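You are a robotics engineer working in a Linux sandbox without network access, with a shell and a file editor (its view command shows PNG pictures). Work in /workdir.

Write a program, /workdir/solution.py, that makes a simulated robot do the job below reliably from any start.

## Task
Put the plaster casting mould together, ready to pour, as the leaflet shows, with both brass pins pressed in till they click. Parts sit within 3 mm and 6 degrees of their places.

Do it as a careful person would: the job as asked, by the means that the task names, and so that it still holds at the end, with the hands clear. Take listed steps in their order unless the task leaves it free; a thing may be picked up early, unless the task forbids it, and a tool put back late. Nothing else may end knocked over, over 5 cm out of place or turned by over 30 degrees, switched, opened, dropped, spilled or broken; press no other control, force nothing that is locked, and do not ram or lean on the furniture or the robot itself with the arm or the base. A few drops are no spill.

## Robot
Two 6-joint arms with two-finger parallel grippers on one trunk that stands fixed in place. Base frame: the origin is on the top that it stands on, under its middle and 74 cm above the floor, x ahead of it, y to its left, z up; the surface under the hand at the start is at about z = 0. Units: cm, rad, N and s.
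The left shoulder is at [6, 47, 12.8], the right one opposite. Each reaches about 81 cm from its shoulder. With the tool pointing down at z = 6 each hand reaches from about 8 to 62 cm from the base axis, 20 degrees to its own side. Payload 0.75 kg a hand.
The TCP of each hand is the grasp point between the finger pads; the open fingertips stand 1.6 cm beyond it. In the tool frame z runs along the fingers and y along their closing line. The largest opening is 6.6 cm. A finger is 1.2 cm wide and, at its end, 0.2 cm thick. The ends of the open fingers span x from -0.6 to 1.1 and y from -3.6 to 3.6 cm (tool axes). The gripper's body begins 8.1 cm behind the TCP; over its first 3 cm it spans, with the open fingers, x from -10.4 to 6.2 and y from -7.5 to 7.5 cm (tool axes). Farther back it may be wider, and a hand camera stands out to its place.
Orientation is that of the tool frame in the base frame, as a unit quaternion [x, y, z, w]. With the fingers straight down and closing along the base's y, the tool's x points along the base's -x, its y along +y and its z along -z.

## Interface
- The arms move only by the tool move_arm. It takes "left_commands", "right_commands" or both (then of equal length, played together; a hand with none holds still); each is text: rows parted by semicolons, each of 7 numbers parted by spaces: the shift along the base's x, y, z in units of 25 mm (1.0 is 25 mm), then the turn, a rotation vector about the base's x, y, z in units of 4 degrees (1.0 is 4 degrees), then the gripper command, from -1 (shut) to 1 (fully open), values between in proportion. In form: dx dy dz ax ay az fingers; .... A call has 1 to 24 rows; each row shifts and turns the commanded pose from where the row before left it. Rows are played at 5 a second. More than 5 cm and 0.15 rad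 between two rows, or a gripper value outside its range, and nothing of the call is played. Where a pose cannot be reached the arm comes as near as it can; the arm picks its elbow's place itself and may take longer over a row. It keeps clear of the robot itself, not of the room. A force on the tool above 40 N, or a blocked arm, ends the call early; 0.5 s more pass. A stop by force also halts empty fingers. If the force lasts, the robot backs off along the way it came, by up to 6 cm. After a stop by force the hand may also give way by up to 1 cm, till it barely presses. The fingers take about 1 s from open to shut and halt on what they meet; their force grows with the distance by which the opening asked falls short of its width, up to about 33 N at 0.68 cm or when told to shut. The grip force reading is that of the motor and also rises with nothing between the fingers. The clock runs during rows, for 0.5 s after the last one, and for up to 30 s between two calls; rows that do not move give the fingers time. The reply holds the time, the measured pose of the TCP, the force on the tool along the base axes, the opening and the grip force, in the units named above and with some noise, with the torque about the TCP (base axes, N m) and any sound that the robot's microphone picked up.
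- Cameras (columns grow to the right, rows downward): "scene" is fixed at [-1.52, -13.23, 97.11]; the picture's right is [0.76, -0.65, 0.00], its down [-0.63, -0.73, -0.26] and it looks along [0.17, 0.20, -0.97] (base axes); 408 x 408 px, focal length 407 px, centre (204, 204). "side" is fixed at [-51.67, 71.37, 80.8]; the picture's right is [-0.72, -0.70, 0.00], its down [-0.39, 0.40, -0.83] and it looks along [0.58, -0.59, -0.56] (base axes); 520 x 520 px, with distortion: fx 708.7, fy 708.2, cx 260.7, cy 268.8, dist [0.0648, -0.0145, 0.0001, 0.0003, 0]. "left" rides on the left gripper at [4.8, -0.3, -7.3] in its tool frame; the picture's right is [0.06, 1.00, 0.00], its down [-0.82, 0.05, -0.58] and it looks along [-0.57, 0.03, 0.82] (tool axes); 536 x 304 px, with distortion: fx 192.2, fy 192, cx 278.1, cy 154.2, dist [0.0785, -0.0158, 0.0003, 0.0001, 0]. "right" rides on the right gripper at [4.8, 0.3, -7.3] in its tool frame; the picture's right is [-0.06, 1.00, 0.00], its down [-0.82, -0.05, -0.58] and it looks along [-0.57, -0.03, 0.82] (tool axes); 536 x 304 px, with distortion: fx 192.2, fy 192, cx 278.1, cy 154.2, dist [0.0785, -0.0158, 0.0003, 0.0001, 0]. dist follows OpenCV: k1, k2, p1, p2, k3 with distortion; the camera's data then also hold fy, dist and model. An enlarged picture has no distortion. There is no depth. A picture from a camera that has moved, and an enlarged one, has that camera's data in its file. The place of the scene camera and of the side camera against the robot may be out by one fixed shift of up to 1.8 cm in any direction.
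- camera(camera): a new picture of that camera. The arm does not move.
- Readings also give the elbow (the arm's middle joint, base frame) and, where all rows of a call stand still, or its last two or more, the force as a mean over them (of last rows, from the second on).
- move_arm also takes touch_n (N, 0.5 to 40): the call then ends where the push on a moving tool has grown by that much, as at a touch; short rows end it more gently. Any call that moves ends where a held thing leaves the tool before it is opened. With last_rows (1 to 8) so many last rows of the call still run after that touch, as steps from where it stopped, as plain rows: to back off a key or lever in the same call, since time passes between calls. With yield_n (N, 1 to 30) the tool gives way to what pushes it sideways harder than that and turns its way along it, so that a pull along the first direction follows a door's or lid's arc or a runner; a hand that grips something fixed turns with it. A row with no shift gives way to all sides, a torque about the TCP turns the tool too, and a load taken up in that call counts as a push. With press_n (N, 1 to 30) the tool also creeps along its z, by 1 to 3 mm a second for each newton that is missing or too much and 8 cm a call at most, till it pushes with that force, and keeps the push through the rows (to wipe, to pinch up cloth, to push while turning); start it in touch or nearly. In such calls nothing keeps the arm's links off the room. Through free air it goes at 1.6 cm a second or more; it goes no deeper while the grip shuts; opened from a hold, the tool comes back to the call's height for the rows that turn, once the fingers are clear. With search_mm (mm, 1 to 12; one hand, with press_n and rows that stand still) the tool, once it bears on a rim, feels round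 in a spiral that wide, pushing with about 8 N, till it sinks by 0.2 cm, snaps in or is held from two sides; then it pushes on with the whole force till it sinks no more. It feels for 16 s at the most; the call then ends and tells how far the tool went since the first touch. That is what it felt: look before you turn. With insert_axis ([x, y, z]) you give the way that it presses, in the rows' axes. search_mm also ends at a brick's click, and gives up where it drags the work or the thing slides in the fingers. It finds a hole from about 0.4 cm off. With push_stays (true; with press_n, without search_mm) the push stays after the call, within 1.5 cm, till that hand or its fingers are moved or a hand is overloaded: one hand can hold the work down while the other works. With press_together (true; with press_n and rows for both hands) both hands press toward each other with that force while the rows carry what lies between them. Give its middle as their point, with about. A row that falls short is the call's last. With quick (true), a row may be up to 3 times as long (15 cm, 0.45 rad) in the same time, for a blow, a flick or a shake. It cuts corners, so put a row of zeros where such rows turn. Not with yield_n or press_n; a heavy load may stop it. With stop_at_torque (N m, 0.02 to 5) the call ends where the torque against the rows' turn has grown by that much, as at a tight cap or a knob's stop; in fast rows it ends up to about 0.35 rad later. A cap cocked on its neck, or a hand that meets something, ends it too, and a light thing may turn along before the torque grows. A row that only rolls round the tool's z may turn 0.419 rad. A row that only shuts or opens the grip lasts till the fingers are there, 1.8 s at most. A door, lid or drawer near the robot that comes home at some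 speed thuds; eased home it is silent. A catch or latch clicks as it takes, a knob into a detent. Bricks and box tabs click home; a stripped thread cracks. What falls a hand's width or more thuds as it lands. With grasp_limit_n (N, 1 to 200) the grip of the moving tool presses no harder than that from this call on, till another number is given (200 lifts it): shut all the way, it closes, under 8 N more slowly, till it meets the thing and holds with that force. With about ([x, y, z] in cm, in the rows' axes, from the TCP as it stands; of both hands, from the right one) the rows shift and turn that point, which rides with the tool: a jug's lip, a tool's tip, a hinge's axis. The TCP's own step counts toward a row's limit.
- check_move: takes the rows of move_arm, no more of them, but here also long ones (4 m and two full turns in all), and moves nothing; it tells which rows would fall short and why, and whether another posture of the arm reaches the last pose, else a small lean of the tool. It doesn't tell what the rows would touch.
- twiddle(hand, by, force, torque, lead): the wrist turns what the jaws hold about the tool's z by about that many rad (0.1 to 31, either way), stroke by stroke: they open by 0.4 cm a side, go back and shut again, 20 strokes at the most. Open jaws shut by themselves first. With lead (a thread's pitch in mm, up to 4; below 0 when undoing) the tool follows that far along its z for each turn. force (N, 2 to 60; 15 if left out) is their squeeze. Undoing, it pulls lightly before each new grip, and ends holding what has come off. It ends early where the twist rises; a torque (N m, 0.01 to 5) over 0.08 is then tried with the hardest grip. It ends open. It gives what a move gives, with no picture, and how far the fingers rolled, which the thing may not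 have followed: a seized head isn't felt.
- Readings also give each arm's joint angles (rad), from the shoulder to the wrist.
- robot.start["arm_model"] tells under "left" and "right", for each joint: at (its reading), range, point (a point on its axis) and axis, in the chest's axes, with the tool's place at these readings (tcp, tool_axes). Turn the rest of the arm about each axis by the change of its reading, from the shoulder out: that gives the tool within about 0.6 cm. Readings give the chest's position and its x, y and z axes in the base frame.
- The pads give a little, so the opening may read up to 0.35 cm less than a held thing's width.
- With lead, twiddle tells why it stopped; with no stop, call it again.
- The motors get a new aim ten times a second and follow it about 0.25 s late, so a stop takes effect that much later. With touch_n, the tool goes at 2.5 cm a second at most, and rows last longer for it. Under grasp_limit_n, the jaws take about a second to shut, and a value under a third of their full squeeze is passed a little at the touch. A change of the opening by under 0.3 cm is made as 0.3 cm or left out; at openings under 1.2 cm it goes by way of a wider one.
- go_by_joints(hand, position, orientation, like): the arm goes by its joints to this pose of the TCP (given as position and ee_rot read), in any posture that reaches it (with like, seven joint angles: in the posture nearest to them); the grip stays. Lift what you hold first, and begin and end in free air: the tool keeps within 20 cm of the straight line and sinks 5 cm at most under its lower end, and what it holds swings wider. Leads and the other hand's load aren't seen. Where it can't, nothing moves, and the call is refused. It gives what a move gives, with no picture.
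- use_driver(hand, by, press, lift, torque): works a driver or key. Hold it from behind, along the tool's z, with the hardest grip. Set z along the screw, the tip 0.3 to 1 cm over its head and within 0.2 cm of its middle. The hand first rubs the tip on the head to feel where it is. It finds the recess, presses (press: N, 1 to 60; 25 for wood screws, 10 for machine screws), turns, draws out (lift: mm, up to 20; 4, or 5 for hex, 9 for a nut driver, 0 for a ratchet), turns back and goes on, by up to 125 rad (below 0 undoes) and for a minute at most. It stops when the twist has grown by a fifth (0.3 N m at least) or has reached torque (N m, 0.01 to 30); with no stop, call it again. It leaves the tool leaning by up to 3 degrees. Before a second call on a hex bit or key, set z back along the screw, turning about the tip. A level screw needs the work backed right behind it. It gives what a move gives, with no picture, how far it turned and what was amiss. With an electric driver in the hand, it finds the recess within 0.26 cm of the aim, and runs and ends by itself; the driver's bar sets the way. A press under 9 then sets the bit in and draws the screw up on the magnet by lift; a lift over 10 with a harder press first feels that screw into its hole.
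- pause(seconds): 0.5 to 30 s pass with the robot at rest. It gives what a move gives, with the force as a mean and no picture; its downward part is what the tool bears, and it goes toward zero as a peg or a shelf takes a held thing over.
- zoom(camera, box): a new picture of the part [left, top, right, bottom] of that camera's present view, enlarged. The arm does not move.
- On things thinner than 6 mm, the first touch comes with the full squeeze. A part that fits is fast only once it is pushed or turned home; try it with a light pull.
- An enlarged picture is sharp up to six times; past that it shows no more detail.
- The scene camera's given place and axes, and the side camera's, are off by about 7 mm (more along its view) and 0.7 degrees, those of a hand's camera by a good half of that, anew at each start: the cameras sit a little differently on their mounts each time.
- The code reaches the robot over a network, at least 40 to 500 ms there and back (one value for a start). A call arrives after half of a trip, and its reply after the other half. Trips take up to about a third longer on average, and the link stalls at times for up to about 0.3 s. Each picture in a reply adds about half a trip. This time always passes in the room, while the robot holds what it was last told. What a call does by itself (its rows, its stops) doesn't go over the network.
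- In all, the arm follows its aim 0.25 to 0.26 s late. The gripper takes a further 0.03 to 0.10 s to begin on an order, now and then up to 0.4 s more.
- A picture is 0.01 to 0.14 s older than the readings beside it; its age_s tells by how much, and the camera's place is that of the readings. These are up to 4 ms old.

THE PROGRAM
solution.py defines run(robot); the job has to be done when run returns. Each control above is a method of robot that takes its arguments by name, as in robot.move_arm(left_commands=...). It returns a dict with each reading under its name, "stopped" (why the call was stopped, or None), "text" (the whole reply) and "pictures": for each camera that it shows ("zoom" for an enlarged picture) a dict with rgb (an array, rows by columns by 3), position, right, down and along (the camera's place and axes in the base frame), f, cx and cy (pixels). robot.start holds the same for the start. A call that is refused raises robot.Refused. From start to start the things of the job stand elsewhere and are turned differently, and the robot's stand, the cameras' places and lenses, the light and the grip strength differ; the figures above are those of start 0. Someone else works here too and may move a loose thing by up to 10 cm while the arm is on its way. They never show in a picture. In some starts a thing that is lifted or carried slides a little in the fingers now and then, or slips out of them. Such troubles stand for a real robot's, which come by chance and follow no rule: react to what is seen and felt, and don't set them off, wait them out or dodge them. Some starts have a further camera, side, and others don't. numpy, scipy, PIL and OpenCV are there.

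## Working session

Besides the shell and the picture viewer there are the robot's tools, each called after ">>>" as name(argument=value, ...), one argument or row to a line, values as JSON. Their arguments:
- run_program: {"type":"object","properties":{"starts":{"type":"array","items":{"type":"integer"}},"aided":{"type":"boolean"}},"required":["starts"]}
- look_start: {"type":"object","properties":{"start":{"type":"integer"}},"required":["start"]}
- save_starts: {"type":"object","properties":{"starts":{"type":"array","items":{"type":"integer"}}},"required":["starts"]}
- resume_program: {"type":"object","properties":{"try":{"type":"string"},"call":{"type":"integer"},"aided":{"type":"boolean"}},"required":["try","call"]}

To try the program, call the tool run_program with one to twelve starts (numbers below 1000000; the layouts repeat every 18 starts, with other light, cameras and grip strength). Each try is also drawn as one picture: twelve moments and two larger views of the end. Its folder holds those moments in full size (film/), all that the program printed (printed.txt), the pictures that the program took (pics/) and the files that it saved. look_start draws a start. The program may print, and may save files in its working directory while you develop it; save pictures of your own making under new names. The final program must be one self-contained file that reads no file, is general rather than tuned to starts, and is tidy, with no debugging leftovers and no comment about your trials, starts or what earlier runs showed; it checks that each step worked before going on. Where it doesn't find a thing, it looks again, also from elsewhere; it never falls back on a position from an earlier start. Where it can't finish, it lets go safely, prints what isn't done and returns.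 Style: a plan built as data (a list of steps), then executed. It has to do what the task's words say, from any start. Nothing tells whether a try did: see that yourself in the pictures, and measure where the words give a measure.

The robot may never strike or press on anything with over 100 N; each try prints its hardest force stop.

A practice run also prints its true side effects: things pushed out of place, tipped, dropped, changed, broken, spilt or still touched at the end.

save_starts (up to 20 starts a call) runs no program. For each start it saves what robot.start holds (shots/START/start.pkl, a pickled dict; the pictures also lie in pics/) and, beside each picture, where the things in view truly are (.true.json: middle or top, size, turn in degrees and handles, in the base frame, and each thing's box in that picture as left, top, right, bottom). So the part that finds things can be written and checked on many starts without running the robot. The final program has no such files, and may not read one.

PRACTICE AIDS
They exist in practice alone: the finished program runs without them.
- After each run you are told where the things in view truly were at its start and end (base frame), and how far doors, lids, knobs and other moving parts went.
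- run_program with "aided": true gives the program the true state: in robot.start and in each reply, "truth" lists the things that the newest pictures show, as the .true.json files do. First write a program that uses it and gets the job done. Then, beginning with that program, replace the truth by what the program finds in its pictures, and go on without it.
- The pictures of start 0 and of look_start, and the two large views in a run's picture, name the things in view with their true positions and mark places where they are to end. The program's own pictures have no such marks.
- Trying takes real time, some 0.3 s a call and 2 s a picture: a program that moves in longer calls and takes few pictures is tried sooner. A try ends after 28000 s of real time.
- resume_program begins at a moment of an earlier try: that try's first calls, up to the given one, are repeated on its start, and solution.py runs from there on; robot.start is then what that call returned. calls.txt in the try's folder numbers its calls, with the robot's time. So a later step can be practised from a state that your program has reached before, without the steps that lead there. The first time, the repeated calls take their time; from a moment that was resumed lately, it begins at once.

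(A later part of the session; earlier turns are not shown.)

```bash
cd /workdir && cat src/70_skills.py src/80_main.py
```

```text
# ------------------------------------------------------------------ what the hands do

NUDGES = 0.12 * np.array([(0, 0, 0), (0, 0, 0), (1, 1, 0), (-1, -1, 0), (1, -1, 0), (-1, 1, 0)])


class Worker:
    def __init__(self, world):
        self.world = world

    def space(self, arm, without=()):
        return Space(arm, Terrain(self.world.obstacles(without)), slack=0.018 if arm.held else 0.0)

    # -------------------------------------------------------------- getting about

    def park(self, arm):
        if np.abs(arm.q - PARKED).max() > 0.2:
            arm.follow(self.space(arm).route(PARKED))

    def travel(self, arm, pose, opening=None):
        """Take a hand to a pose. To have an opening there, its fingers shut before it goes, or open afterwards."""
        for other in self.world.arms:
            if other is not arm:
                self.park(other)
        if opening is not None and opening < arm.width:
            arm.set_jaws(opening)
        arm.follow(self.space(arm).route(arm.readings_at(pose)))
        if opening is not None:
            arm.set_jaws(opening)

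    def get_ready(self):
        """Take both arms up above all things, and aside."""
        for arm in self.world.arms:
            arm.take_over(max(33 - arm.pose[2, 3], 1.0))
            arm.follow([np.r_[arm.q[0], PARKED[1:5], arm.q[5]], PARKED])

    def get_clear(self, arm):
        """Bring a hand out into free air and set down what it still holds."""
        if arm.held:
            arm.send([], rest=4)
            if not self.still_holds(arm):
                self.world.forget(arm.held)
                arm.held = None
        if self.space(arm).least_room(arm.q) < 2:
            ways = [Z] if arm.held else [-arm.pose[:3, 2], unit(Z - arm.pose[:3, 2]), Z]
            for pose in (shift(distance * way) @ arm.pose for distance in (4, 2) for way in ways):
                if posture_room(arm.readings_at(pose)) > -0.03:
                    arm.glide(pose, pace=0.3)
                    break
        if arm.astray:
            arm.take_over(1.0)
        if arm.held:
            self.set_down(arm)

    # -------------------------------------------------------------- looking

    def view_of(self, arm, thing, distance, earlier, along=(0, 0, 0)):
        """A hand's picture of a thing from where it shows well, unlike some earlier postures, rather along an axis."""
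        poses, costs = self.space(arm).viewpoints(thing.middle, distance)
        postures = arm.readings_at(poses)
        costs += 0.2 * np.linalg.norm(postures - arm.q, axis=1)
        costs -= 14 * np.abs(unit((poses @ arm.camera.local)[:, :3, 3] - thing.middle) @ along)
        for q in earlier:
            costs += 4 * np.exp(-np.linalg.norm((postures - q) * (2, 2, 2, 1, 1, 0.7), axis=1))
        for k in np.flatnonzero(np.isfinite(costs)):
            costs[k] -= 8 * self.world.share_seen(arm.camera.lens, poses[k] @ arm.camera.local, thing)
        if np.isfinite(costs.min()):
            self.travel(arm, poses[costs.argmin()], WIDEST)
        earlier.append(arm.q)
        return arm.camera.picture()

    def calibrate(self, arm):
        """Learn an arm's errors by looking at the foot from postures that differ."""
        world, good = self.world, 0
        with world.belief.on_trial():
            for _ in range(7):
                view = self.view_of(arm, world.foot, 28 - 2.5 * good, arm.outlooks)
                world.observe_fingers(arm, view)
                good += bool(world.observe(arm.camera, view, world.foot, enough=0.68 - 0.01 * len(arm.outlooks)))
                if good > 1:
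                    world.review(arm.camera, view, without=[world.foot])
                if good == 4:
                    arm.calibrated = True
                    return
            raise Trouble(f"the {arm.name} hand does not make out the foot")

    def hand_views(self):
        """Pictures from the hands: of the mould, and then first of places that the camera overhead cannot see."""
        world, scene = self.world, self.world.fixed[0]
        if any(thing.goal for thing in world.things):
            for arm in world.arms:
                yield arm, self.view_of(arm, world.foot, 26, [])
        spots = moved(world.board.pose, grid(np.arange(-42, 43, 1.5), np.arange(-21, 22, 1.5), [1.5]))
        spots = spots[world.obstacles()[map_cells(spots)] < 2]
        unseen = np.where(in_sight(scene.current(scene.lens), spots, world.screens(scene)), 0.05, 1.0)
        for mirage in world.mirages[-2:]:
            unseen[np.linalg.norm((spots - mirage.middle)[:, :2], axis=1) < 4] = 10
        near = np.linalg.norm(spots[:, None] - spots, axis=2) < 9
        for _ in range(10):
            spot, options = spots[np.argmax(near @ unseen)], []
            for arm in world.arms:
                poses, costs = self.space(arm).viewpoints(spot, 26)
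                for pose in poses[costs < min(costs.min() + 1.5, 6)]:
                    lens = View(arm.camera.lens.rgb, pose @ arm.camera.local, arm.camera.lens.f, arm.camera.lens.centre)
                    seen = np.linalg.norm(spots - lens.eye, axis=1) < 36
                    seen[seen] = in_sight(lens, spots[seen], [(*thing.item, 0.5) for thing in world.things
                                                              if thing.kind is not BOARD])
                    options.append((unseen @ seen, arm, pose, seen))
            unseen[np.linalg.norm(spots - spot, axis=1) < 9] *= 0.5
            if options:
                _, arm, pose, seen = max(options, key=lambda option: option[0])
                unseen[seen] *= 0.03
                self.travel(arm, pose, WIDEST)
                yield arm, arm.camera.picture()

    def survey(self):
        """Bring what is known of all things up to date with the fixed cameras."""
        world = self.world
        for arm in world.arms:
            self.park(arm)
        for camera in world.fixed:
            view = camera.mosaic()
            for thing in world.review(camera, view):
                if camera is world.fixed[0]:
                    world.forget(thing)
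            for kind in world.missing():
                world.find(camera, view, kind)
            if camera is world.fixed[0] and camera.white is not None:
                world.map_cloth(camera, view)
            if not world.missing():
                break
        if {BOARD, FOOT} & set(world.missing()):
            raise Trouble("the foot on its board is not to be seen")

    def shows(self, arm, thing, earlier):
        """Whether a thing is borne out from a new side."""
        view = self.view_of(arm, thing, 17, earlier)
        return self.world.refit(arm.camera, view, thing, AT_REST)

    def nearest_first(self, thing):
        return sorted(self.world.arms, key=lambda arm: np.linalg.norm(arm.shoulder - thing.middle))

    def make_sure(self, thing):
        """Look at a thing from the side till it is clear which way round it lies."""
        for arm in self.nearest_first(thing):
            earlier = []
            while thing.ambiguous and len(earlier) < 2:
                view = self.view_of(arm, thing, 17, earlier, along=thing.pose[:3, :3] @ thing.kind.telling)
                if self.world.refit(arm.camera, view, thing, AT_REST) is False:
                    self.lose(thing)
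                self.world.tell_apart(arm.camera, view, thing)
        thing.ambiguous = False

    def look_again(self, thing):
        if not self.shows(self.nearest_first(thing)[0], thing, thing.outlooks):
            self.lose(thing)

    def lose(self, thing):
        if self.world.look([thing], self.world.fixed) != [False]:
            self.world.mirages.append(thing)
        self.world.forget(thing)
        raise Trouble(f"the {thing.kind.name} is not where it was thought to be")

    def search(self, kinds):
        """Look with the hands for things that the fixed cameras do not show."""
        world = self.world
        for arm, view in self.hand_views():
            world.review(arm.camera, view)
            known = list(world.things)
            for kind in world.missing():
                world.find(arm.camera, view, kind)
            for thing in [thing for thing in world.things if thing not in known]:
                if not self.shows(arm, thing, [arm.q]):
                    world.forget(thing)
            if not kinds & set(world.missing()):
                return

    # -------------------------------------------------------------- picking up

    def confirm(self, arm, thing, opening):
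        """Look closely at a thing that is about to be taken, and at its neighbours."""
        world, view, stand = self.world, arm.camera.picture(), arm.pose
        is_there = world.refit(arm.camera, view, thing, AT_REST)
        for other in world.review(arm.camera, view, without=[thing]):
            verdict = world.look([other], world.fixed)[0]
            if verdict is False or (verdict is None and not other.doubted):
                other.doubted = True
                raise Trouble(f"the {other.kind.name} seems to have been moved")
        if is_there is None and (is_there := self.shows(arm, thing, [arm.q])):
            self.travel(arm, stand, opening)
        if not is_there:
            self.lose(thing)
        if thing.bottom < BOARD_TOP + 1:
            world.rest(thing)

    def pick(self, transfer):
        """Take a part and lift it. Does nothing if a close look shows that the grasp has to be chosen anew."""
        thing, arm, grasp, kind = transfer.thing, transfer.arm, transfer.grasp, transfer.thing.kind
        thing.displace(transfer.variant)

        def cost():
            return self.space(arm, [thing]).rate_grasps(kind, [grasp], thing.pose)[0, 0]

        planned = cost()
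        self.travel(arm, backed(thing.pose @ grasp.pose, STAND_OFF), grasp.opening)
        self.confirm(arm, thing, grasp.opening)
        if cost() > planned + 1.5:
            return
        arm.settle(backed(thing.pose @ grasp.pose, 2.4), within=0.15)
        if self.world.look([thing], [arm.camera]) == [False]:
            raise Trouble(f"the {kind.name} has gone from under the hand")
        arm.settle(backed(thing.pose @ grasp.pose, 1.2), within=0.09)
        way = (thing.pose @ grasp.pose - arm.pose)[:3, 3]
        blocked = arm.push(unit(way), np.linalg.norm(way), limit=7) < np.linalg.norm(way) - 0.7
        if not blocked:
            arm.push(-Z, kind.feel_down, limit=4)
            arm.set_jaws(0)
        if blocked or not -0.5 < arm.width - grasp.width < 0.35:
            arm.failures.append(thing.pose @ grasp.pose)
            arm.set_jaws(max(grasp.opening, arm.width + 0.4 * (not blocked)))
            raise Trouble(f"the fingers did not get the {kind.name}")
        arm.held, arm.grasp, thing.goal, thing.match = thing, grasp, None, 1.0
        thing.ride_on(arm)
        thing.loosen(spread((0.05, 0.2, 0.05), (0.06, 0.04, 0.06)), arm.pose @ shift(TIP))
        self.lift(arm)

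    def lift(self, arm):
        """Raise the part just taken. If it is seen to have slid in the fingers, it goes back to be taken anew."""
        thing = arm.held
        pinched = moved(inverse(thing.local), TIP)
        arm.glide(raised(arm.pose, LIFT), pace=0.3)
        if not self.sees_held(arm, arm.camera.picture()) or np.linalg.norm(moved(thing.local, pinched) - TIP) > 0.7:
            if self.still_holds(arm):
                self.lower_and_leave(arm, LIFT + 0.3)
            raise Trouble(f"the {thing.kind.name} has slid in the {arm.name} hand")

    @staticmethod
    def still_holds(arm):
        return arm.width > min(0.6 * arm.grasp.width, 1.5)

    def sees_held(self, arm, view):
        """See how the part lies in the fingers. Tells whether it is still there."""
        thing, pinch = arm.held, inverse(arm.held.local) @ shift(TIP)
        return self.still_holds(arm) and self.world.refit(arm.camera, view, thing, IN_FINGERS, at=pinch,
                                                          ceiling=thing.match + 0.04) is not False

    # -------------------------------------------------------------- putting down

    @staticmethod
    def hold(arm):
        return Grasp(inverse(arm.held.local), arm.grasp.width, 0.0)

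    def sight(self, arm, goal, cameras=()):
        """Look at the held part and at what is to take it."""
        world, view = self.world, arm.camera.picture()
        if not self.sees_held(arm, view):
            raise Trouble(f"the {goal.step.name} has slipped in the {arm.name} hand")
        if world.observe(arm.camera, view, goal.foot) is False and world.look([goal.foot], world.fixed) != [True]:
            raise Trouble("the foot is not where it was thought to be")
        for thing in world.things:
            if thing.goal:
                world.observe(arm.camera, view, thing)
        world.look([goal.foot, *goal.bearers, arm.held], cameras)

    def put(self, arm, goal):
        """Bring the held part over its place, lower it in, let go and see how it sits."""
        thing, step = arm.held, goal.step
        costs = self.space(arm).rate_goal(step.kind, [self.hold(arm)], goal)[..., 0]
        if not np.isfinite(costs.min()):
            raise Trouble(f"the {step.name} cannot be put in as it is held")
        drop, variant = best_index(costs)
        drop, aside = step.drops[drop], goal.pose[:3, :3] @ step.aside
        thing.displace(inverse(variants(step.kind)[variant]))

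        def over(height, offset):
            return shift(height * Z + offset) @ goal.pose @ inverse(thing.local)

        def lower(limit):
            """Go down to where the part may be let go; gives the height that is left."""
            height = (thing.pose - goal.pose)[2, 3]
            return height - arm.push(-Z, height - drop + 0.5 * (drop == 0), limit, thing.local[:3, 3])

        self.travel(arm, over(step.rise, aside))
        goal.foot.may_have_moved((0.03, 0.03, 0.003), (0.0005, 0.0005, 0.004))
        self.sight(arm, goal, self.world.fixed)
        arm.settle(over(step.rise, 0.6 * aside), 0.25, thing.local[:3, 3])
        for nudge in NUDGES:
            for height, offset, within in ((0.8, 0.3 * aside, 0.12), (0.35, nudge, 0.08)):
                arm.settle(over(step.entry + height, offset), within, thing.local[:3, 3])
                self.sight(arm, goal)
            arm.settle(over(step.entry + 0.35, nudge), 0.055, thing.local[:3, 3])
            left = lower(5)
            if left < max(drop + 0.25, step.entry - 0.35):
                break
            arm.glide(raised(arm.pose, 0.8), pace=0.2)
        else:
            raise Trouble(f"the {step.name} does not go in")
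        if left > drop + 0.4:
            lower(10)
        thing.goal, thing.presses = goal, 0
        self.let_go(arm, goal.foot)
        self.inspect(arm, thing)

    def set_down(self, arm, stops=()):
        """Lower the held part onto the board by feel: at one of some stops, or else wherever and however it can be."""
        thing = arm.held
        for poses in (np.reshape(stops, (-1, 4, 4)), resting_places(self.world, thing),
                      resting_places(self.world, thing, rests=[(-thing.pose[2, :3], ALL_ROUND)])):
            costs = self.space(arm).rate_grasps(thing.kind, [self.hold(arm)], poses)
            if np.isfinite(costs).any():
                break
        else:
            raise Trouble(f"there is no room to set the {thing.kind.name} down")
        place, variant, _ = best_index(costs + np.linspace(0, 1, len(costs))[:, None, None])
        tool = poses[place] @ variants(thing.kind)[variant] @ inverse(thing.local)
        self.travel(arm, raised(tool, LIFT))
        arm.settle(raised(tool, 1.8), within=0.2)
        self.lower_and_leave(arm, 3.0)
        thing.shunts += 1

    def lower_and_leave(self, arm, depth):
        thing = arm.held
        arm.push(-Z, depth, limit=4)
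        self.let_go(arm, None)
        thing.may_have_moved(0.15, 0.04)
        self.world.rest(thing)

    def let_go(self, arm, base):
        thing, arm.held = arm.held, None
        thing.ride_on(base)
        arm.set_jaws(max(arm.grasp.opening, arm.width + 0.8))
        arm.glide(backed(arm.pose, 2), pace=0.2)
        arm.glide(backed(arm.pose, STAND_OFF - 2))

    def inspect(self, arm, thing):
        """See where a part has come to rest after the hand has left it."""
        world, foot, earlier = self.world, thing.goal.foot, []
        left_at, home = thing.local, inverse(foot.pose) @ thing.goal.pose
        for attempt in range(3):
            thing.local = home
            if attempt or world.share_seen(arm.camera.lens, arm.camera.pose, thing) < 0.45 \
                    or self.space(arm).rooms(arm.q, np.array(WIDEST))[0] < 0.5:
                thing.local = blend(home, left_at, 0.3)
                view = self.view_of(arm, thing, 17, earlier)
                thing.local = home
            else:
                arm.set_jaws(WIDEST)
                view = arm.camera.picture()
            world.review(arm.camera, view, without=[thing])
            if world.refit(arm.camera, view, thing, SEATED, [left_at, blend(home, left_at, 0.5)]):
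                if world.has_toppled(arm.camera, view, thing.kind, thing.pose, [thing]):
                    break
                world.look([foot, thing], world.fixed)
                if thing.local[2, 3] > home[2, 3] - 0.3:
                    return
        world.forget(thing)
        raise Trouble(f"the {thing.kind.name} has not stayed where it was put")

    def press(self, thing):
        """Push a part home from above with the shut fingertips, and draw it into place if it slides."""
        world, goal = self.world, thing.goal
        top = Z * thing.kind.shape.corners[:, 2].max()
        turns = np.array([turn(Z * heading) @ turn((roll, pitch, 0)) @ DOWN for heading, roll, pitch in
                          grid(np.arange(0, 360, 15), np.arange(-15, 16, 5), np.arange(-35, 36, 5)) * DEG])
        touches = TIP + np.outer(np.clip(-turns[:, 2, 0] * 4, -0.4, 0.4), X)
        tools = np.array([shift(moved(thing.pose, top)) @ tool @ shift(-touch) for tool, touch in zip(turns, touches)])
        travel = max((thing.pose - goal.pose)[2, 3], 0.0)
        costs = np.array([self.space(arm, [thing]).rate([(raised(tools, up), 0.0) for up in (0, -travel, 1.5, 3.5)])
                          + 0.15 * np.linalg.norm(arm.readings_at(tools) - arm.q, axis=1)
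                          for arm in world.arms]) + 25 * (1 + turns[:, 2, 2])
        thing.presses += 1
        if not np.isfinite(costs.min()):
            return
        hand, k = best_index(costs)
        arm = world.arms[hand]

        def over(height):
            return shift(moved(thing.pose, top) + height * Z) @ turns[k] @ shift(-touches[k])

        self.travel(arm, over(3.5), 0.0)
        if world.look([goal.foot, thing], [arm.camera])[1] is False:
            return self.inspect(arm, thing)
        clicks, force = arm.clicks, goal.step.press if travel > 0.15 else min(goal.step.press, 18)
        arm.settle(over(0.4), within=0.08, point=touches[k])
        gone = arm.push(-Z, travel + 1.1, force, touches[k]) if arm.clicks == clicks else 0.0
        thing.clicked = goal.step.clicks and arm.clicks > clicks
        if thing.clicked:
            thing.fix(goal.step.place)
            thing.may_have_moved(0.05, 0.02)
        elif gone > travel + 1.0:
            world.forget(thing)
            raise Trouble(f"the fingertips did not meet the {thing.kind.name}")
        if goal.step.slides:
            way = (moved(goal.pose, top) - moved(thing.pose, top)) * (1, 1, 0)
            arm.push(unit(way), np.linalg.norm(way), 7, touches[k], bearing=5)
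        arm.glide(raised(arm.pose, 1.0), pace=0.2)
        arm.glide(over(3.5))
        if not thing.clicked:
            self.inspect(arm, thing)


# ------------------------------------------------------------------ the job

def on_foot(x, y, z, heading=0.0):
    return turn(Z * heading) @ shift(x, y, FOOT_TOP + z)


PIN_FIT = dict(entry=1.4, rise=3.2, drops=(0.5, 0.85), press=33, clicks=True)
HALF_FIT = dict(entry=2.6, rise=4.4, aside=(1.3, 0, 0))
CLAMP_FIT = dict(entry=3.25, rise=5.8, drops=(0.0, 0.8, 1.6, 2.4), aside=(0, 0.5, 0), rests_on=HALF, press=15,
                 slides=True)

PLAN = [
    Step("first pin", PIN, on_foot(PIN_SPACING, 0, -1.4), **PIN_FIT),
    Step("second pin", PIN, on_foot(PIN_SPACING, 0, -1.4, np.pi), **PIN_FIT),
    Step("first half", HALF, on_foot(0, 0, 0), **HALF_FIT),
    Step("second half", HALF, on_foot(0, 0, 0, np.pi), **HALF_FIT),
    Step("first clamp", CLAMP, on_foot(0, 5.15, 1.75), **CLAMP_FIT),
    Step("second clamp", CLAMP, on_foot(0, 5.15, 1.75, np.pi), **CLAMP_FIT),
    Step("collar", COLLAR, on_foot(0, 0, 9.55), entry=0.65, rise=2.45, rests_on=HALF),
    Step("funnel", FUNNEL, on_foot(0, 0, 10.75), entry=2.0, rise=3.8, rests_on=COLLAR),
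]

ALLOWED = np.array([0.3, 6 * DEG])
AIMED_AT, PUT_UP_WITH = 0.7, 1.4        # shares of what is allowed: at first, and where nothing more can be done
MOST_MOVES, MOST_TRIES, MOST_REPEATS = 70, 4, 6


def misfit(kind, pose, place):
    """How far a part's middle is from where it belongs, and by how much it is turned."""
    distance = np.linalg.norm(moved(pose, kind.shape.centre) - moved(place, kind.shape.centre))
    twins = pose @ np.array(kind.twins)
    if kind.is_round:
        return np.array([distance, angle_between(twins[:, :3, 2], place[:3, 2]).min()])
    return np.array([distance, np.linalg.norm(rotvec_of(inverse(place) @ twins), axis=1).min()])


class Job:
    def __init__(self, robot, plan):
        self.plan, self.setbacks = plan, (Trouble, robot.Refused, ValueError, cv2.error)
        self.world = World(robot, [(step.kind, step.place) for step in plan])
        self.worker = Worker(self.world)
        self.tries, self.shares = dict.fromkeys(plan, 0), dict.fromkeys(plan, AIMED_AT)

    def fitted(self, step):
        return next((thing for thing in self.world.things if thing.goal and thing.goal.step is step), None)

    def goal(self, step):
        return Goal(step, self.world.foot, [thing for thing in self.world.all_of(step.rests_on) if thing.goal])

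    def is_built_on(self, step):
        return not step.slides and any(self.fitted(later) for later in self.plan[self.plan.index(step):]
                                       if later.kind is not step.kind)

    def is_done(self, step, share):
        """Whether a step's part sits right, to within a share of what is allowed."""
        thing = self.fitted(step)
        if thing is None:
            return False
        if step.clicks and not thing.clicked:
            return (thing.local - step.place)[2, 3] < 0.2 * share and (thing.presses > 0 or self.is_built_on(step))
        return thing.clicked or np.all(misfit(step.kind, thing.local, step.place) < share * ALLOWED)

    def left_to_do(self):
        return [step for step in self.plan if not self.is_done(step, self.shares[step])]

    def take_stock(self):
        """Free the hands, find all things anew, and see which of them are in their places."""
        world, worker = self.world, self.worker
        for arm in world.arms:
            worker.get_clear(arm)
        worker.survey()
        for arm in world.arms[::-1]:
            if not arm.calibrated:
                worker.calibrate(arm)
        if set(world.missing()) & set(PARTS):
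            worker.search(set(world.missing()) & set(PARTS))
        for step in self.plan:
            for thing in world.all_of(step.kind):
                near = np.all(misfit(step.kind, thing.pose, world.foot.pose @ step.place) < ALLOWED)
                if near and not thing.goal and not self.fitted(step):
                    thing.displace(min(variants(step.kind),
                                       key=lambda variant: gap(thing.pose @ variant, world.foot.pose @ step.place)[1]))
                    thing.goal = self.goal(step)
                    thing.ride_on(world.foot)

    def bring(self, step):
        """Carry a loose part to a step's place or to where it can be taken better, or else out of the way."""
        world, worker, goal = self.world, self.worker, self.goal(step)
        loose = [thing for thing in world.all_of(step.kind) if not thing.goal]
        if not loose:
            raise Trouble(f"the {step.name} is not to be found")
        strays = [thing for thing in world.things if thing.kind in PARTS and not thing.goal and world.is_over_foot(thing)]
        for thing in loose + strays:
            worker.make_sure(thing)
        transfers = [plan_transfer(world, thing, None, resting_places(world, thing))
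                     for thing in strays if thing not in loose]
        transfers.append(plan_move(world, [thing for thing in loose if thing in strays] or loose, goal))
        transfer = next((transfer for transfer in transfers if np.isfinite(transfer.cost)), None)
        if transfer is None:
            for thing in loose:
                worker.look_again(thing)
            raise Trouble(f"no way was found to bring the {step.name}")
        worker.pick(transfer)
        if transfer.arm.held and not len(transfer.stops):
            self.tries[step], self.shares[step] = self.tries[step] + 1, AIMED_AT
            worker.put(transfer.arm, goal)
        elif transfer.arm.held:
            worker.set_down(transfer.arm, transfer.stops)

    def can_press(self, step, thing):
        offset = (thing.pose - thing.goal.pose)[:3, 3]
        near = np.linalg.norm(offset[:2]) < (0.7 if step.slides else 0.4)
        return (step.press and near and misfit(step.kind, thing.local, step.place)[1] < 12 * DEG
                and (step.clicks or step.slides or offset[2] > 0.15) and thing.presses < (4 if step.clicks else 3))

    def can_redo(self, step, thing):
        is_fast = step.clicks and (thing.local - step.place)[2, 3] < 0.28
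        if is_fast or self.tries[step] >= (2 if self.is_done(step, 0.9) else MOST_TRIES):
            return False
        return np.isfinite(plan_delivery(self.world, [thing], thing.goal).cost)

    def advance(self, step):
        """Make one move toward getting a step done."""
        thing = self.fitted(step)
        if thing is None:
            self.bring(step)
        elif not self.is_built_on(step) and self.can_press(step, thing):
            self.worker.press(thing)
        elif not self.is_built_on(step) and self.can_redo(step, thing):
            thing.goal = None
            thing.ride_on(None)
        elif self.shares[step] < PUT_UP_WITH:
            self.shares[step] = PUT_UP_WITH
        else:
            raise GiveUp(f"the {step.name} cannot be made to sit right")

    def carry_out(self):
        """Work through the plan in its order, taking stock after any trouble and before calling it done."""
        self.worker.get_ready()
        up_to_date, troubles = False, []
        for _ in range(MOST_MOVES):
            try:
                if not up_to_date or not self.left_to_do():
                    self.take_stock()
                    up_to_date = True
                    if not self.left_to_do():
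                        return
                step = self.left_to_do()[0]
                for earlier in self.plan[:self.plan.index(step)]:
                    self.shares[earlier] = max(self.shares[earlier], 1.0)
                self.advance(step)
            except self.setbacks as trouble:
                troubles.append(str(trouble))
                if troubles.count(troubles[-1]) > MOST_REPEATS:
                    raise GiveUp(trouble) from trouble
                print(f"Looking afresh, since {trouble}")
                up_to_date = False

    def withdraw(self):
        """Leave nothing in the hands, and the hands clear of everything."""
        for arm in self.world.arms:
            try:
                self.worker.get_clear(arm)
                self.worker.park(arm)
            except self.setbacks as trouble:
                print(f"The {arm.name} arm stays where it is: {trouble}")


def run(robot):
    job = Job(robot, PLAN)
    try:
        job.carry_out()
    except (GiveUp, *job.setbacks) as reason:
        print(f"Giving up: {reason}")
    job.withdraw()
    left = [step.name for step in PLAN if not job.is_done(step, 1.0)]
    print(f"Not done: {', '.join(left)}" if left else "The mould is together and ready to pour.")
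```

```bash
cd /workdir && cat src/40_arm.py src/60_planner.py
```

```text
# ------------------------------------------------------------------ what is known of where things are

class Trouble(Exception):
    """Something did not go as meant."""


class GiveUp(Exception):
    """Going on would do more harm than good."""


def carry_twist(pose):
    """The matrix that takes a twist in a frame's own axes to one about the origin."""
    rot = pose[:3, :3]
    return np.block([[rot, np.cross(pose[:3, 3], rot.T).T], [np.zeros((3, 3)), rot]])


class Belief:
    """One Kalman filter over the errors of all cameras, joints and things, six to a node."""

    def __init__(self):
        self.nodes, self.covariance = [], np.zeros((0, 0))

    def add(self, node, covariance):
        node.belief, node.slot = self, slice(6 * len(self.nodes), 6 * len(self.nodes) + 6)
        self.nodes.append(node)
        self.covariance = np.pad(self.covariance, (0, 6))
        self.covariance[node.slot, node.slot] = covariance
        return node

    def slopes(self, node, about, seen_from=None):
        """How the errors twist a node about a point, relative to another node or to the room."""
        slopes = np.zeros((6, len(self.covariance)))
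        for sign, link in ((1, node), (-1, seen_from)):
            while link is not None:
                slopes[:, link.slot] += sign * link.twists()
                link = link.parent
        return carry_twist(shift(-np.asarray(about))) @ slopes

    def doubt(self, slopes):
        return slopes @ self.covariance @ slopes.T

    def restate(self, node, slopes):
        """Let a node's errors be from now on these sums of the present ones."""
        change = np.eye(len(self.covariance))
        change[node.slot] = slopes
        self.covariance = change @ self.covariance @ change.T

    def absorb(self, slopes, before, mean, after):
        """Take in that a quantity, with covariance `before`, has turned out as `mean` with covariance `after`."""
        gain = self.covariance @ slopes.T @ np.linalg.inv(before)
        self.covariance -= gain @ (before - after) @ gain.T
        self.covariance = (self.covariance + self.covariance.T) / 2
        for node in self.nodes:
            node.correct(gain[node.slot] @ mean)

    @contextmanager
    def on_trial(self):
        """Take back all that has been learnt meanwhile if trouble shows it to be unsound."""
        covariance, states = self.covariance.copy(), [(node, getattr(node, node.state)) for node in self.nodes]
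        try:
            yield
        except Trouble:
            self.covariance = covariance
            for node, state in states:
                setattr(node, node.state, state)
            raise

    def measure(self, slopes, values, noise):
        noise = np.diag(np.broadcast_to(noise, len(values)) ** 2.0)
        self.absorb(slopes, self.doubt(slopes) + noise, values, np.zeros_like(noise))


class Node:
    """A frame whose pose is estimated, in the room or riding on a parent."""
    state = "local"

    def __init__(self, local, parent=None):
        self.local, self.parent = local, parent

    @property
    def pose(self):
        return self.local if self.parent is None else self.parent.pose @ self.local

    def twists(self):
        return carry_twist(self.pose)

    def correct(self, error):
        self.local = self.local @ twisted(error, np.zeros(3))

    def loosen(self, covariance, at):
        """Allow that it has moved by a twist about the origin of frame `at`, in that frame's axes."""
        into = carry_twist(inverse(self.pose) @ at)
        self.belief.covariance[self.slot, self.slot] += into @ covariance @ into.T

    def ride_on(self, parent):
        pose = self.pose
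        self.belief.restate(self, carry_twist(inverse(pose)) @ self.belief.slopes(self, np.zeros(3), parent))
        self.parent, self.local = parent, pose if parent is None else inverse(parent.pose) @ pose

    def fix(self, local):
        """Take the frame to be at a pose on its parent for certain."""
        self.belief.restate(self, np.zeros((6, len(self.belief.covariance))))
        self.local = local

    def displace(self, motion):
        """Move the frame by a known motion in its own axes."""
        self.belief.restate(self, carry_twist(inverse(motion)) @ np.eye(len(self.belief.covariance))[self.slot])
        self.local = self.local @ motion


# ------------------------------------------------------------------ the arms

JOINT_AXES = (2, 1, 1, 2, 1, 2)
JOINT_STEPS = np.array([(0, 0, 0), (0, 0, 0), (5.955, 0, 30), (0, 0, 20), (0, 0, 10), (0, 0, 20)])
JOINT_RANGE = np.array([(-1.05, 1.32), (-1.2, 1.15), (0.5, 2.95), (-2.95, 2.95), (0.28, 2.12), (-2.97, 2.97)])
PARKED = np.array([-0.45, 0.0, 1.2, 0.0, 1.94, -0.45])
PLAY = np.array([5, 11, 7, 1.6, 1.6, 3]) * 1e-3
SAG = np.array([0, -15, -9, 0, 0, 0]) * 1e-3
STIFFNESS = np.array([70, 220, 200, 35, 70, 10]) * 100.0


class Arm:
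    """An arm with soft joints. `q` is what its motors read, `aim` what they are told, `offsets` their errors.

    `leads` tells how far its aim must lead each joint before it moves, backward and forward.
    """
    state, parent = "offsets", None

    def __init__(self, robot, name):
        self.robot, self.name = robot, name
        side = 1 if name == "right" else -1
        self.signs = np.array([side, 1, 1, side, 1, side])
        self.shoulder = np.array([6, -47 * side, 12.8])
        self.offsets, self.leads, self.ways = np.zeros(6), SAG + np.outer((-1, 1), PLAY), np.zeros(6)
        self.jaws, self.held, self.grasp, self.clicks = 1.0, None, None, 0
        self.calibrated, self.astray = False, False
        self.failures, self.barred, self.outlooks, self.tips = [], [], [], []
        self.read(robot.start)
        self.aim = self.q

    def frames(self, q):
        """The frame after each joint; the last one is the tool's."""
        angles = q * self.signs
        frames, pose = [], shift(self.shoulder)
        for k, axis in enumerate(JOINT_AXES):
            step = np.tile(shift(JOINT_STEPS[k]), angles.shape[:-1] + (1, 1))
            a, b = (axis + 1) % 3, (axis + 2) % 3
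            step[..., a, a] = step[..., b, b] = np.cos(angles[..., k])
            step[..., b, a] = np.sin(angles[..., k])
            step[..., a, b] = -step[..., b, a]
            pose = pose @ step
            frames.append(pose)
        return frames

    def solve(self, poses):
        """The joint angles that put the tool at poses."""
        wrist = poses[..., :3, 3] - 20 * poses[..., :3, 2] - self.shoulder
        upper, crook = np.hypot(5.955, 30), np.arctan2(5.955, 30)
        bend = np.arccos(np.clip((np.sum(wrist ** 2, -1) - upper ** 2 - 900) / (60 * upper), -1, 1))
        lean = (np.arctan2(np.hypot(wrist[..., 0], wrist[..., 1]), wrist[..., 2])
                - np.arctan2(30 * np.sin(bend), upper + 30 * np.cos(bend)))
        q = np.zeros(poses.shape[:-2] + (6,))
        q[..., 0] = np.arctan2(wrist[..., 1], wrist[..., 0]) * self.signs[0]
        q[..., 1], q[..., 2] = lean - crook, bend + crook
        rot = inverse(self.frames(q)[2]) @ poses
        q[..., 3] = np.arctan2(rot[..., 1, 2], rot[..., 0, 2]) * self.signs[3]
        q[..., 4] = np.arccos(np.clip(rot[..., 2, 2], -1, 1))
        q[..., 5] = np.arctan2(rot[..., 2, 1], -rot[..., 2, 0]) * self.signs[5]
        return q

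    def readings_at(self, poses):
        return self.solve(poses) - self.offsets

    def pose_at(self, q):
        return self.frames(q + self.offsets)[5]

    @property
    def pose(self):
        return self.pose_at(self.q)

    def twists(self):
        frames = self.frames(self.q + self.offsets)
        return np.array([carry_twist(f)[:, 3 + axis] for f, axis in zip(frames, JOINT_AXES)]).T * self.signs

    def correct(self, error):
        self.offsets = self.offsets + error

    def loosen(self, angles):
        self.belief.covariance[self.slot, self.slot] += np.diag(np.broadcast_to(angles, 6) ** 2)

    def fingers(self, shapes):
        return [(shape, self.pose @ shift(0, side * self.width / 2, 0)) for shape, side in zip(shapes, SIDES)]

    def read(self, reply):
        pose = self.frames(np.delete(reply[f"{self.name}_joint angles"], 2))[5]
        pose[:3, 3] = reply[f"{self.name}_position"]
        self.q, self.width = self.solve(pose), reply[f"{self.name}_gripper_width"]
        self.force = np.array(reply.get(f"{self.name}_mean force", reply[f"{self.name}_ft_force"]))
        self.clicks += any(sound in reply["text"] for sound in ("click", "snap"))

    def send(self, aims, rest=2):
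        """Play a row for each of the joint aims, then some that stand still."""
        aims = np.array([self.aim, *aims])
        legs = [np.linspace(a, b, 2 + int(size / 1.35))[1:] for a, b, size in zip(aims, aims[1:], self.row_sizes(aims))]
        aims = np.vstack([aims[:1], *legs, np.tile(aims[-1], (rest, 1))])
        self.loosen(np.sqrt(np.abs(np.diff(aims, axis=0)).sum()) * np.array([4, 4, 4, 8, 8, 8]) * 1e-4)
        while len(aims) > 1:
            poses = self.frames(aims[:25])[5]
            rows = np.c_[np.diff(poses[:, :3, 3], axis=0) / 2.5, rotvec_of(poses[1:] @ inverse(poses[:-1])) / (4 * DEG)]
            text = ";".join(" ".join(f"{value:.5f}" for value in (*row, self.jaws)) for row in rows)
            reply = self.robot.move_arm(**{f"{self.name}_commands": text})
            self.read(reply)
            self.aim, aims = aims[len(rows)], aims[24:]
            fell_short = "out of reach" in reply["text"] or np.abs(self.aim - self.q).max() > 0.25
            if reply["stopped"] or fell_short:
                self.aim, self.astray = self.q, True
                self.barred += [self.q] * (not reply["stopped"])
                raise Trouble(f"the {self.name} arm was stopped: {reply['stopped'] or 'it fell short'}")

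    def row_sizes(self, q):
        """How many rows at full pace it takes from each posture to the next."""
        poses = self.frames(q)[5]
        cosines = (np.sum(poses[1:, :3, :3] * poses[:-1, :3, :3], axis=(1, 2)) - 1) / 2
        return np.max([np.linalg.norm(np.diff(poses[:, :3, 3], axis=0), axis=1) / 3.2,
                       np.arccos(np.clip(cosines, -1, 1)) / 0.1, np.abs(np.diff(q, axis=0)).max(1) / 0.12], axis=0)

    def paced(self, corners, pace):
        """Joint angles, one set a row, along straight legs between corners, starting and ending gently."""
        fine = np.vstack([np.linspace(a, b, 20) for a, b in zip(corners[:-1], corners[1:])])
        covered = np.r_[0, np.cumsum(self.row_sizes(fine))] / pace
        rows = np.arange(int(covered[-1]) + 1 + 2 * (covered[-1] > 1))
        shares = np.cumsum(np.minimum(np.minimum(rows + 1, len(rows) - rows), 3))
        return np.array([np.interp(shares / shares[-1] * covered[-1], covered, joint) for joint in fine.T]).T

    def follow(self, corners, pace=1.0):
        """Pass through joint readings in free air, and learn from the end how far the aims must lead."""
        start, anchor, ways, aims = self.q, self.q, np.zeros(6), []
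        for q in self.paced([start, *corners], pace):
            going = np.abs(q - anchor) > 0.0007
            ways, anchor = np.where(going, np.sign(q - anchor), ways), np.where(going, q, anchor)
            aims.append(q + self.lead(ways))
        self.send(aims)
        error, went = self.aim - self.q - self.lead(ways), self.q - start
        if np.abs(went).max() > 0.15:
            self.leads += error * (ways != 0)
        else:
            self.leads += [ways < 0, ways > 0] * np.where(went * ways > 0.001, 0.6, 1.0) * error
        play = np.clip((self.leads[1] - self.leads[0]) / 2, 0.3 * PLAY, 2 * PLAY)
        self.leads = np.clip(self.leads.mean(0), SAG - 0.03, SAG + 0.03) + np.outer((-1, 1), play)
        self.ways = np.where(ways != 0, ways, self.ways)

    def lead(self, ways):
        """By how much the aims must lead the joints to move them in these directions, or to leave them at rest."""
        return np.select([ways < 0, ways > 0], self.leads, np.clip(self.aim - self.q, *self.leads))

    def glide(self, pose, pace=0.5):
        """Move the tool along a straight line."""
        start = self.pose
        shares = np.linspace(0, 1, 2 + int(gap(start, pose)[0]))[1:]
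        corners = self.readings_at(np.array([blend(start, pose, share) for share in shares]))
        if np.abs(np.diff([self.q, *corners], axis=0)).max() > 0.5 or posture_room(corners).min() < -0.04:
            raise Trouble(f"the {self.name} arm cannot go straight there")
        self.follow(corners, pace)

    def slopes_at(self, point):
        """How each joint shifts and turns a point that rides on the tool."""
        return carry_twist(shift(-moved(self.pose, point))) @ self.twists()

    def settle(self, pose, within, point=TIP):
        """Bring the tool to a pose, trimming with as few joints as will do, since each that moves may overshoot."""
        leads, distances = self.leads.copy(), []
        if gap(pose, self.pose)[0] > 0.3 or gap(pose, self.pose)[1] > 0.03:
            self.glide(pose)
        weights = 1 / np.array([within, within, 1.5 * within, *[0.008 + within / 15] * 3])
        for _ in range(8):
            miss = weights * np.r_[moved(pose, point) - moved(self.pose, point), rotvec_of(pose @ inverse(self.pose))]
            if miss @ miss < 1.5:
                return
            distances.append(np.linalg.norm(miss[:3] / weights[:3]))
            if len(distances) > 3 and min(distances[-3:]) > max(0.4, 2 * within):
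                self.leads = leads
                self.ease()
                raise Trouble(f"something is in the way of the {self.name} hand")
            slopes, used = weights[:, None] * self.slopes_at(point), grid(*[(0, 1)] * 6)[1:]
            steps = np.linalg.pinv(slopes * used[:, None]) @ miss
            risks = used * np.where(steps * self.ways > 0, 0.0006, 0.0016) * np.linalg.norm(slopes, axis=0)
            misses = np.sum((steps @ slopes.T - miss) ** 2 + risks ** 2, axis=1)
            if misses.min() > 0.9 * miss @ miss:
                return
            self.follow([self.q + steps[misses.argmin()]])

    def push(self, way, depth, limit, point=TIP, bearing=0.0):
        """Go along a direction by `depth`, or till a click, or till a force of `limit` gets the tool no farther.

        It bears down meanwhile with a force of `bearing`, tells how far it went, and leaves the arm at ease.
        """
        start, first, gone, force, clicks = self.pose, self.q, 0.0, 0.0, self.clicks
        ways = self.readings_at(shift(min(depth, 1.0) * way) @ start) - first
        lead, notch = self.lead(ways * (np.abs(ways) > 0.001)), 1.0 if bearing else 3.0
        while gone < depth - 0.07 and force <= limit and self.clicks == clicks and np.linalg.norm(self.force) < 34:
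            ahead = self.readings_at(shift(min(gone + 0.22, depth) * way) @ start)
            self.send([ahead + lead + (force * way - bearing * Z) @ self.slopes_at(point)[:3] / STIFFNESS])
            before, gone = gone, way @ (moved(self.pose, point) - moved(start, point))
            force = max(force + notch * (gone - before < 0.06) - notch * (gone - before > 0.3), 0.0)
        if force or bearing:
            self.ease()
        return gone

    def ease(self):
        self.send(self.paced([self.aim, self.q + self.leads.mean(0)], 0.5))

    def set_jaws(self, opening):
        jaws = 2 * min(opening, WIDEST) / WIDEST - 1
        if abs(jaws - self.jaws) > 0.01:
            self.jaws = jaws
            self.send([], rest=4)

    def take_over(self, rise):
        """Rise by the joints, so that their aims are known from here on."""
        aim = np.clip(self.readings_at(shift(0, 0, rise) @ self.pose), *JOINT_RANGE.T)
        pose = self.frames(aim)[5]
        self.read(self.robot.go_by_joints(hand=self.name, position=pose[:3, 3].tolist(),
                                          orientation=Rotation.from_matrix(pose[:3, :3]).as_quat().tolist(),
                                          like=np.insert(aim, 2, 0).tolist()))
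        self.aim, self.astray, self.leads = aim, False, SAG + np.outer((-1, 1), PLAY)


def posture_room(q):
    """How far each posture is from the nearest end of a joint's working range."""
    return np.minimum(q - JOINT_RANGE[:, 0], JOINT_RANGE[:, 1] - q).min(-1)


# ------------------------------------------------------------------ choosing how to move

STAND_OFF, LIFT = 5.0, 4.0
RELAY_COST, LEG_COST = 5.0, 0.8
DOWN = turn(Y * np.pi)
ARM_BALLS = {1: np.array([(0, 0, 18, 3.6), (0, 0, 24, 3.6), (0, 0, 30, 3.6), (6, 0, 30, 3.8)]),
             2: np.array([(0, 0, z, 3.4) for z in (6, 12, 18, 24, 30)]), 5: PALM_BALLS}


@dataclass(eq=False)
class Step:
    """One part to fit, with its pose on the foot."""
    name: str
    kind: Kind
    place: np.ndarray
    entry: float                # how far above its place it meets what takes it
    rise: float                 # the height above its place at which it arrives
    drops: tuple = (0.0,)       # the heights above its place from which it may be let go
    aside: tuple = (0, 0, 0)    # the side from which it comes in, to keep clear of its neighbours
    rests_on: Kind = FOOT
    press: float = 0.0          # the force with which it may be pressed home
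    clicks: bool = False
    slides: bool = False        # whether it can be drawn into place where it sits


@dataclass
class Goal:
    """Where a step's part is to go: halfway between its place and where the parts that bear it would have it."""
    step: Step
    foot: Thing
    bearers: list

    @property
    def pose(self):
        spot = self.step.place[:3, 3]
        slips = [moved(thing.local @ inverse(thing.goal.step.place), spot) - spot for thing in self.bearers]
        return self.foot.pose @ shift(np.mean(slips or [0 * spot], axis=0) * (0.5, 0.5, 0)) @ self.step.place


def raised(pose, height):
    return shift(0, 0, height) @ pose


def backed(pose, distance):
    return pose @ shift(0, 0, -distance)


def variants(kind):
    """The motions that leave a part looking the same."""
    spins = SPIN * np.arange(round(ALL_ROUND / SPIN) if kind.is_round else 1)
    return np.array([twin @ turn(Z * spin) for twin in kind.twins for spin in spins])


def crowding(room, wanted):
    return np.where(room > -0.15, np.maximum(1 - room / wanted, 0) ** 2, np.inf)


class Space:
    """The room that an arm has among the things as they lie. A cost is infinite where a move cannot be made.

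    `slack` lets the joints pass their working ranges by a little, for a part that is in the hand already.
    """

    def __init__(self, arm, terrain, slack=0.0):
        self.arm, self.terrain, self.slack = arm, terrain, slack

    def rooms(self, q, openings):
        """The least room round the fingers, and round the rest of the arm, in each posture."""
        frames = self.arm.frames(q + self.arm.offsets)
        finger = FINGER_POINTS + np.multiply.outer(openings / 2, Y)[..., None, :]
        fingers = moved(frames[5], np.concatenate([finger, finger * (1, -1, 1)], -2))
        body = [(self.terrain.room(moved(frames[k], balls[:, :3])) - balls[:, 3]).min(-1)
                for k, balls in ARM_BALLS.items()]
        return self.terrain.room(fingers + TIP_LEEWAY).min(-1), np.min(body, axis=0)

    def rate(self, stages):
        """The cost of passing through stages, each a stack of tool poses with the openings of the fingers."""
        cost = np.where(stages[0][0][..., 2, 2] < 0.2, 0.0, np.inf)
        postures = np.zeros((len(stages), *cost.shape, 6))
        for q, (poses, _) in zip(postures, stages):
            live = np.isfinite(cost)
            q[live] = self.arm.readings_at(poses[live])
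            sound = (posture_room(q) > -self.slack) & (np.abs(q - postures[0]).max(-1) < 1)
            cost[~sound] = np.inf
        for q, (_, openings) in zip(postures, stages):
            live = np.isfinite(cost)
            fingers, body = self.rooms(q[live], np.broadcast_to(openings, cost.shape)[live])
            cost[live] = np.maximum(cost[live], 5 * crowding(fingers, 0.55) + 6 * crowding(body, 1.8))
        refused = sum(12 * np.exp(-np.sum((postures - q) ** 2, axis=-1) / 0.25 ** 2) for q in self.arm.barred)
        return cost + np.max(strain(postures) + refused, axis=0)

    def rate_handling(self, tools, widths, openings, rise):
        """The cost of coming along the fingers to tool poses, shutting and rising; or of the reverse."""
        return self.rate([(backed(tools, back), openings) for back in (0, 1.5, 3, STAND_OFF)]
                         + [(raised(tools, up), widths) for up in (rise / 2, rise)])

    def rate_grasps(self, kind, grasps, poses, rise=LIFT):
        """The cost of handling a part at poses, for each of its variants and each grasp."""
        tools = (poses[..., None, :, :] @ variants(kind))[..., None, :, :] @ np.array([g.pose for g in grasps])
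        widths, openings = np.array([(g.width, g.opening) for g in grasps]).T
        repeats = sum(3 * np.exp(-np.sum((tools - failed)[..., :3, :] ** 2 * (3, 3, 3, 0.2), axis=(-1, -2)))
                      for failed in self.arm.failures)
        return self.rate_handling(tools, widths, openings, rise) + 0.4 * np.maximum(-tools[..., 2, 0], 0) + repeats

    def rate_stops(self, kind, stops):
        """The same for the best variant at each of many stops."""
        return np.vstack([self.rate_grasps(kind, kind.grasps, stops[k:k + 16]).min(1) for k in range(0, len(stops), 16)])

    def rate_goal(self, kind, grasps, goal):
        """The same at a goal, for each height from which the part is let go."""
        return np.array([self.rate_grasps(kind, grasps, raised(goal.pose, drop), goal.step.rise - drop) + 0.8 * drop
                         for drop in goal.step.drops])

    def viewpoints(self, point, distance):
        """Tool poses from which the hand's camera has a point before it, with their costs."""
        ahead = moved(self.arm.camera.local, distance * unit((0, -0.3, 1)))
        angles = grid(np.arange(0, 360, 20), np.arange(-40, 61, 20))
        poses = np.array([shift(point) @ turn(Z * heading) @ turn(Y * lean) @ DOWN @ shift(-ahead)
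                          for heading, lean in angles * DEG])
        return poses, self.rate([(poses, WIDEST), (raised(poses, -2.5), WIDEST)]) + 2.0 * (angles[:, 1] < -30)

    def least_room(self, q):
        arm = self.arm
        fingers, body = self.rooms(q, np.array(arm.width))
        if arm.held is None:
            return np.minimum(fingers, body)
        skin = arm.held.kind.shape.points
        load = moved(arm.pose_at(q), moved(arm.held.local, skin[::1 + len(skin) // 80]))
        return np.min([fingers, body, self.terrain.room(load).min(-1)], axis=0)

    def route(self, goal):
        """Joint readings to pass through on a clear way to a posture, with as wide a berth as can be had."""
        arm, dice, ends = self.arm, np.random.default_rng(0), np.array([self.arm.q, goal])
        poses, rooms = arm.pose_at(ends), self.least_room(ends)
        if rooms[1] < -0.4:
            raise Trouble(f"the {arm.name} hand has no room where it is to go")
        higher = arm.readings_at(np.vstack([raised(poses, up) for up in (3, 7, 13)]))
        anchors = np.vstack([ends, higher[posture_room(higher) > 0]])
        a, b = dice.choice(anchors, (2, 240))
        strays = dice.normal((0, -0.7, -0.4, 0, 0, 0), (1, 1, 1, 0.5, 1, 0.5), a.shape) * dice.uniform(0, 0.5, (240, 1))
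        stations = np.clip(a + (b - a) * np.clip(dice.uniform(-0.4, 1.4, a.shape), 0, 1) + strays, *JOINT_RANGE.T)

        def is_clear(q):
            away = np.linalg.norm(arm.pose_at(q)[:, None, :3, 3] - poses[:, :3, 3], axis=2)
            wanted = np.min(np.minimum(rooms, 0.7 * rooms) - 0.1 + 0.07 * berth * away, axis=1)
            return self.least_room(q) >= np.minimum(wanted, berth)

        for berth in (2.4, 1.4, 0.7):
            inner = np.vstack([anchors[2:], stations])
            path = shortest_path(np.vstack([ends, inner[is_clear(inner)]]), is_clear)
            if path is not None:
                return path
        raise Trouble(f"the {arm.name} arm has no clear way")


def shortest_path(stations, is_clear):
    """The stations to pass from the first to the second, trying straight legs between them as they are needed."""
    lengths = np.linalg.norm((stations[:, None] - stations) * (1, 1, 1, 0.4, 0.5, 0.2), axis=2)
    lengths, tried = lengths + LEG_COST, set()
    for _ in range(1200):
        distances, toward = dijkstra(lengths, indices=1, return_predecessors=True)
        if np.isinf(distances[0]):
            break
        path = [0]
        while path[-1] != 1:
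            path.append(toward[path[-1]])
        for i, j in set(zip(path[:-1], path[1:])) - tried:
            tried.add((i, j))
            a, b = stations[[i, j]]
            if not is_clear(np.linspace(a, b, 2 + int(30 * np.abs(b - a).max()))).all():
                lengths[i, j] = lengths[j, i] = np.inf
        if np.isfinite(lengths[path[:-1], path[1:]]).all():
            return stations[path[1:]]
    return None


def strain(q):
    """The cost of postures near the ends of the joints' ranges, stretched far, or with a straight wrist."""
    return (2.5 * crowding(posture_room(q), 0.06) + 1.5 * np.maximum(1 - (q[..., 2] - 0.5) / 0.5, 0) ** 2
            + 1.5 * np.maximum(1 - (q[..., 4] - 0.28) / 0.4, 0) ** 2)


def best_index(costs):
    return np.unravel_index(np.argmin(costs), costs.shape)


@dataclass
class Transfer:
    """One carry of a part: by which arm and grasp, on which variant of it, and to which stops if not to its place."""
    cost: float
    thing: Thing
    arm: Arm
    variant: np.ndarray
    grasp: Grasp
    stops: np.ndarray = ()


def resting_places(world, thing, dense=False, ignoring=(), rests=None):
    """Poses on free parts of the board, some way apart, where a part can be set down between two carries."""
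    kind, poses, (spacing, step) = thing.kind, [], (4.0, 20 * DEG) if dense else (9.0, 30 * DEG)
    free = np.abs(world.obstacles([thing, *ignoring]) - BOARD_TOP) < 0.4
    room = CELL * cv2.distanceTransform(free.astype(np.uint8), cv2.DIST_L2, 3)
    spots = moved(world.board.pose, grid(np.arange(-33, 34), np.arange(-12, 13), [BOARD_TOP]))
    for lying in resting_poses(kind, rests or kind.rests[:kind.steady], step):
        rooms = room[map_cells(spots[:, None] + moved(lying, np.vstack([kind.shape.corners, kind.shape.inner])))].min(1)
        while rooms.max() > (0.7 if kind is HALF else 2.0):
            spot = spots[rooms.argmax()]
            poses.append(shift(spot) @ lying)
            rooms[np.linalg.norm(spots - spot, axis=1) < spacing] = 0
    return np.reshape(poses, (-1, 4, 4))


def plan_transfer(world, thing, goal, stops=(), ignoring=()):
    """The best next carry of a part: straight to its goal or by way of some stops; with no goal, just to a stop."""
    kind, terrain = thing.kind, Terrain(world.obstacles([thing, *ignoring]))
    spaces, flaws = [Space(arm, terrain) for arm in world.arms], np.array([g.cost for g in kind.grasps])
    take = np.array([space.rate_grasps(kind, kind.grasps, thing.pose) for space in spaces]) + flaws
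    give = np.full_like(take[:, 0], np.inf)
    if goal:
        give = np.array([space.rate_goal(kind, kind.grasps, goal).min(axis=(0, 1)) for space in spaces])
    onward = give
    if len(stops) and np.isfinite(take).any():
        there = np.array([space.rate_stops(kind, stops) for space in spaces])
        for _ in range(2):
            beyond = (there + flaws + onward[:, None]).min(axis=(0, 2))[:, None] if goal else 0.0
            via = there + RELAY_COST + beyond
            onward = np.minimum(give, via.min(1))
    total = take + onward[:, None]
    hand, variant, grasp = best_index(total)
    transfer = Transfer(total.min(), thing, world.arms[hand], variants(kind)[variant], kind.grasps[grasp])
    if onward[hand, grasp] < give[hand, grasp]:
        costs = via[hand, :, grasp]
        transfer.stops = stops[np.argsort(costs)[:np.sum(costs < costs.min() + 1.0)]]
    return transfer


def cheapest(transfers):
    return min(transfers, key=lambda transfer: transfer.cost)


def plan_delivery(world, things, goal, ignoring=()):
    """The best next carry of any of some parts toward a goal, with ever more stops to choose from till it is good."""
    best = cheapest(plan_transfer(world, thing, goal, (), ignoring) for thing in things)
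    for dense, good in ((False, 1.3 * RELAY_COST), (True, 3 * RELAY_COST)):
        if best.cost > good:
            best = cheapest(plan_transfer(world, thing, goal, resting_places(world, thing, dense, ignoring), ignoring)
                            for thing in things)
    return best


def plan_move(world, things, goal):
    """The best next carry for a goal: that of one of the parts meant for it, or of another that is in their way."""
    best = plan_delivery(world, things, goal)
    others = [other for other in world.things if other.kind in PARTS and not other.goal]
    if best.cost < 2.5 * RELAY_COST or (ideal := plan_delivery(world, things, goal, others)).cost >= best.cost - RELAY_COST:
        return best
    sites = np.array([moved(pose, ideal.thing.kind.shape.centre)
                      for pose in (ideal.thing.pose, goal.pose, *ideal.stops[:1])])
    for other in others:
        distance = np.linalg.norm(sites - other.middle, axis=1).min()
        if other is not ideal.thing and distance < 16:
            stops = resting_places(world, other)
            away = np.linalg.norm(moved(stops, other.kind.shape.centre[None]) - sites, axis=2).min(1)
            clearing = plan_transfer(world, other, None, stops[away > 26])
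            if clearing.cost > 2 * RELAY_COST:
                clearing = plan_transfer(world, other, None, stops[away > 18])
            clearing.cost += (min(plan_delivery(world, [ideal.thing], goal, [other]).cost, 100 + distance)
                              + RELAY_COST * other.shunts)
            best = cheapest([best, clearing])
    return best
```

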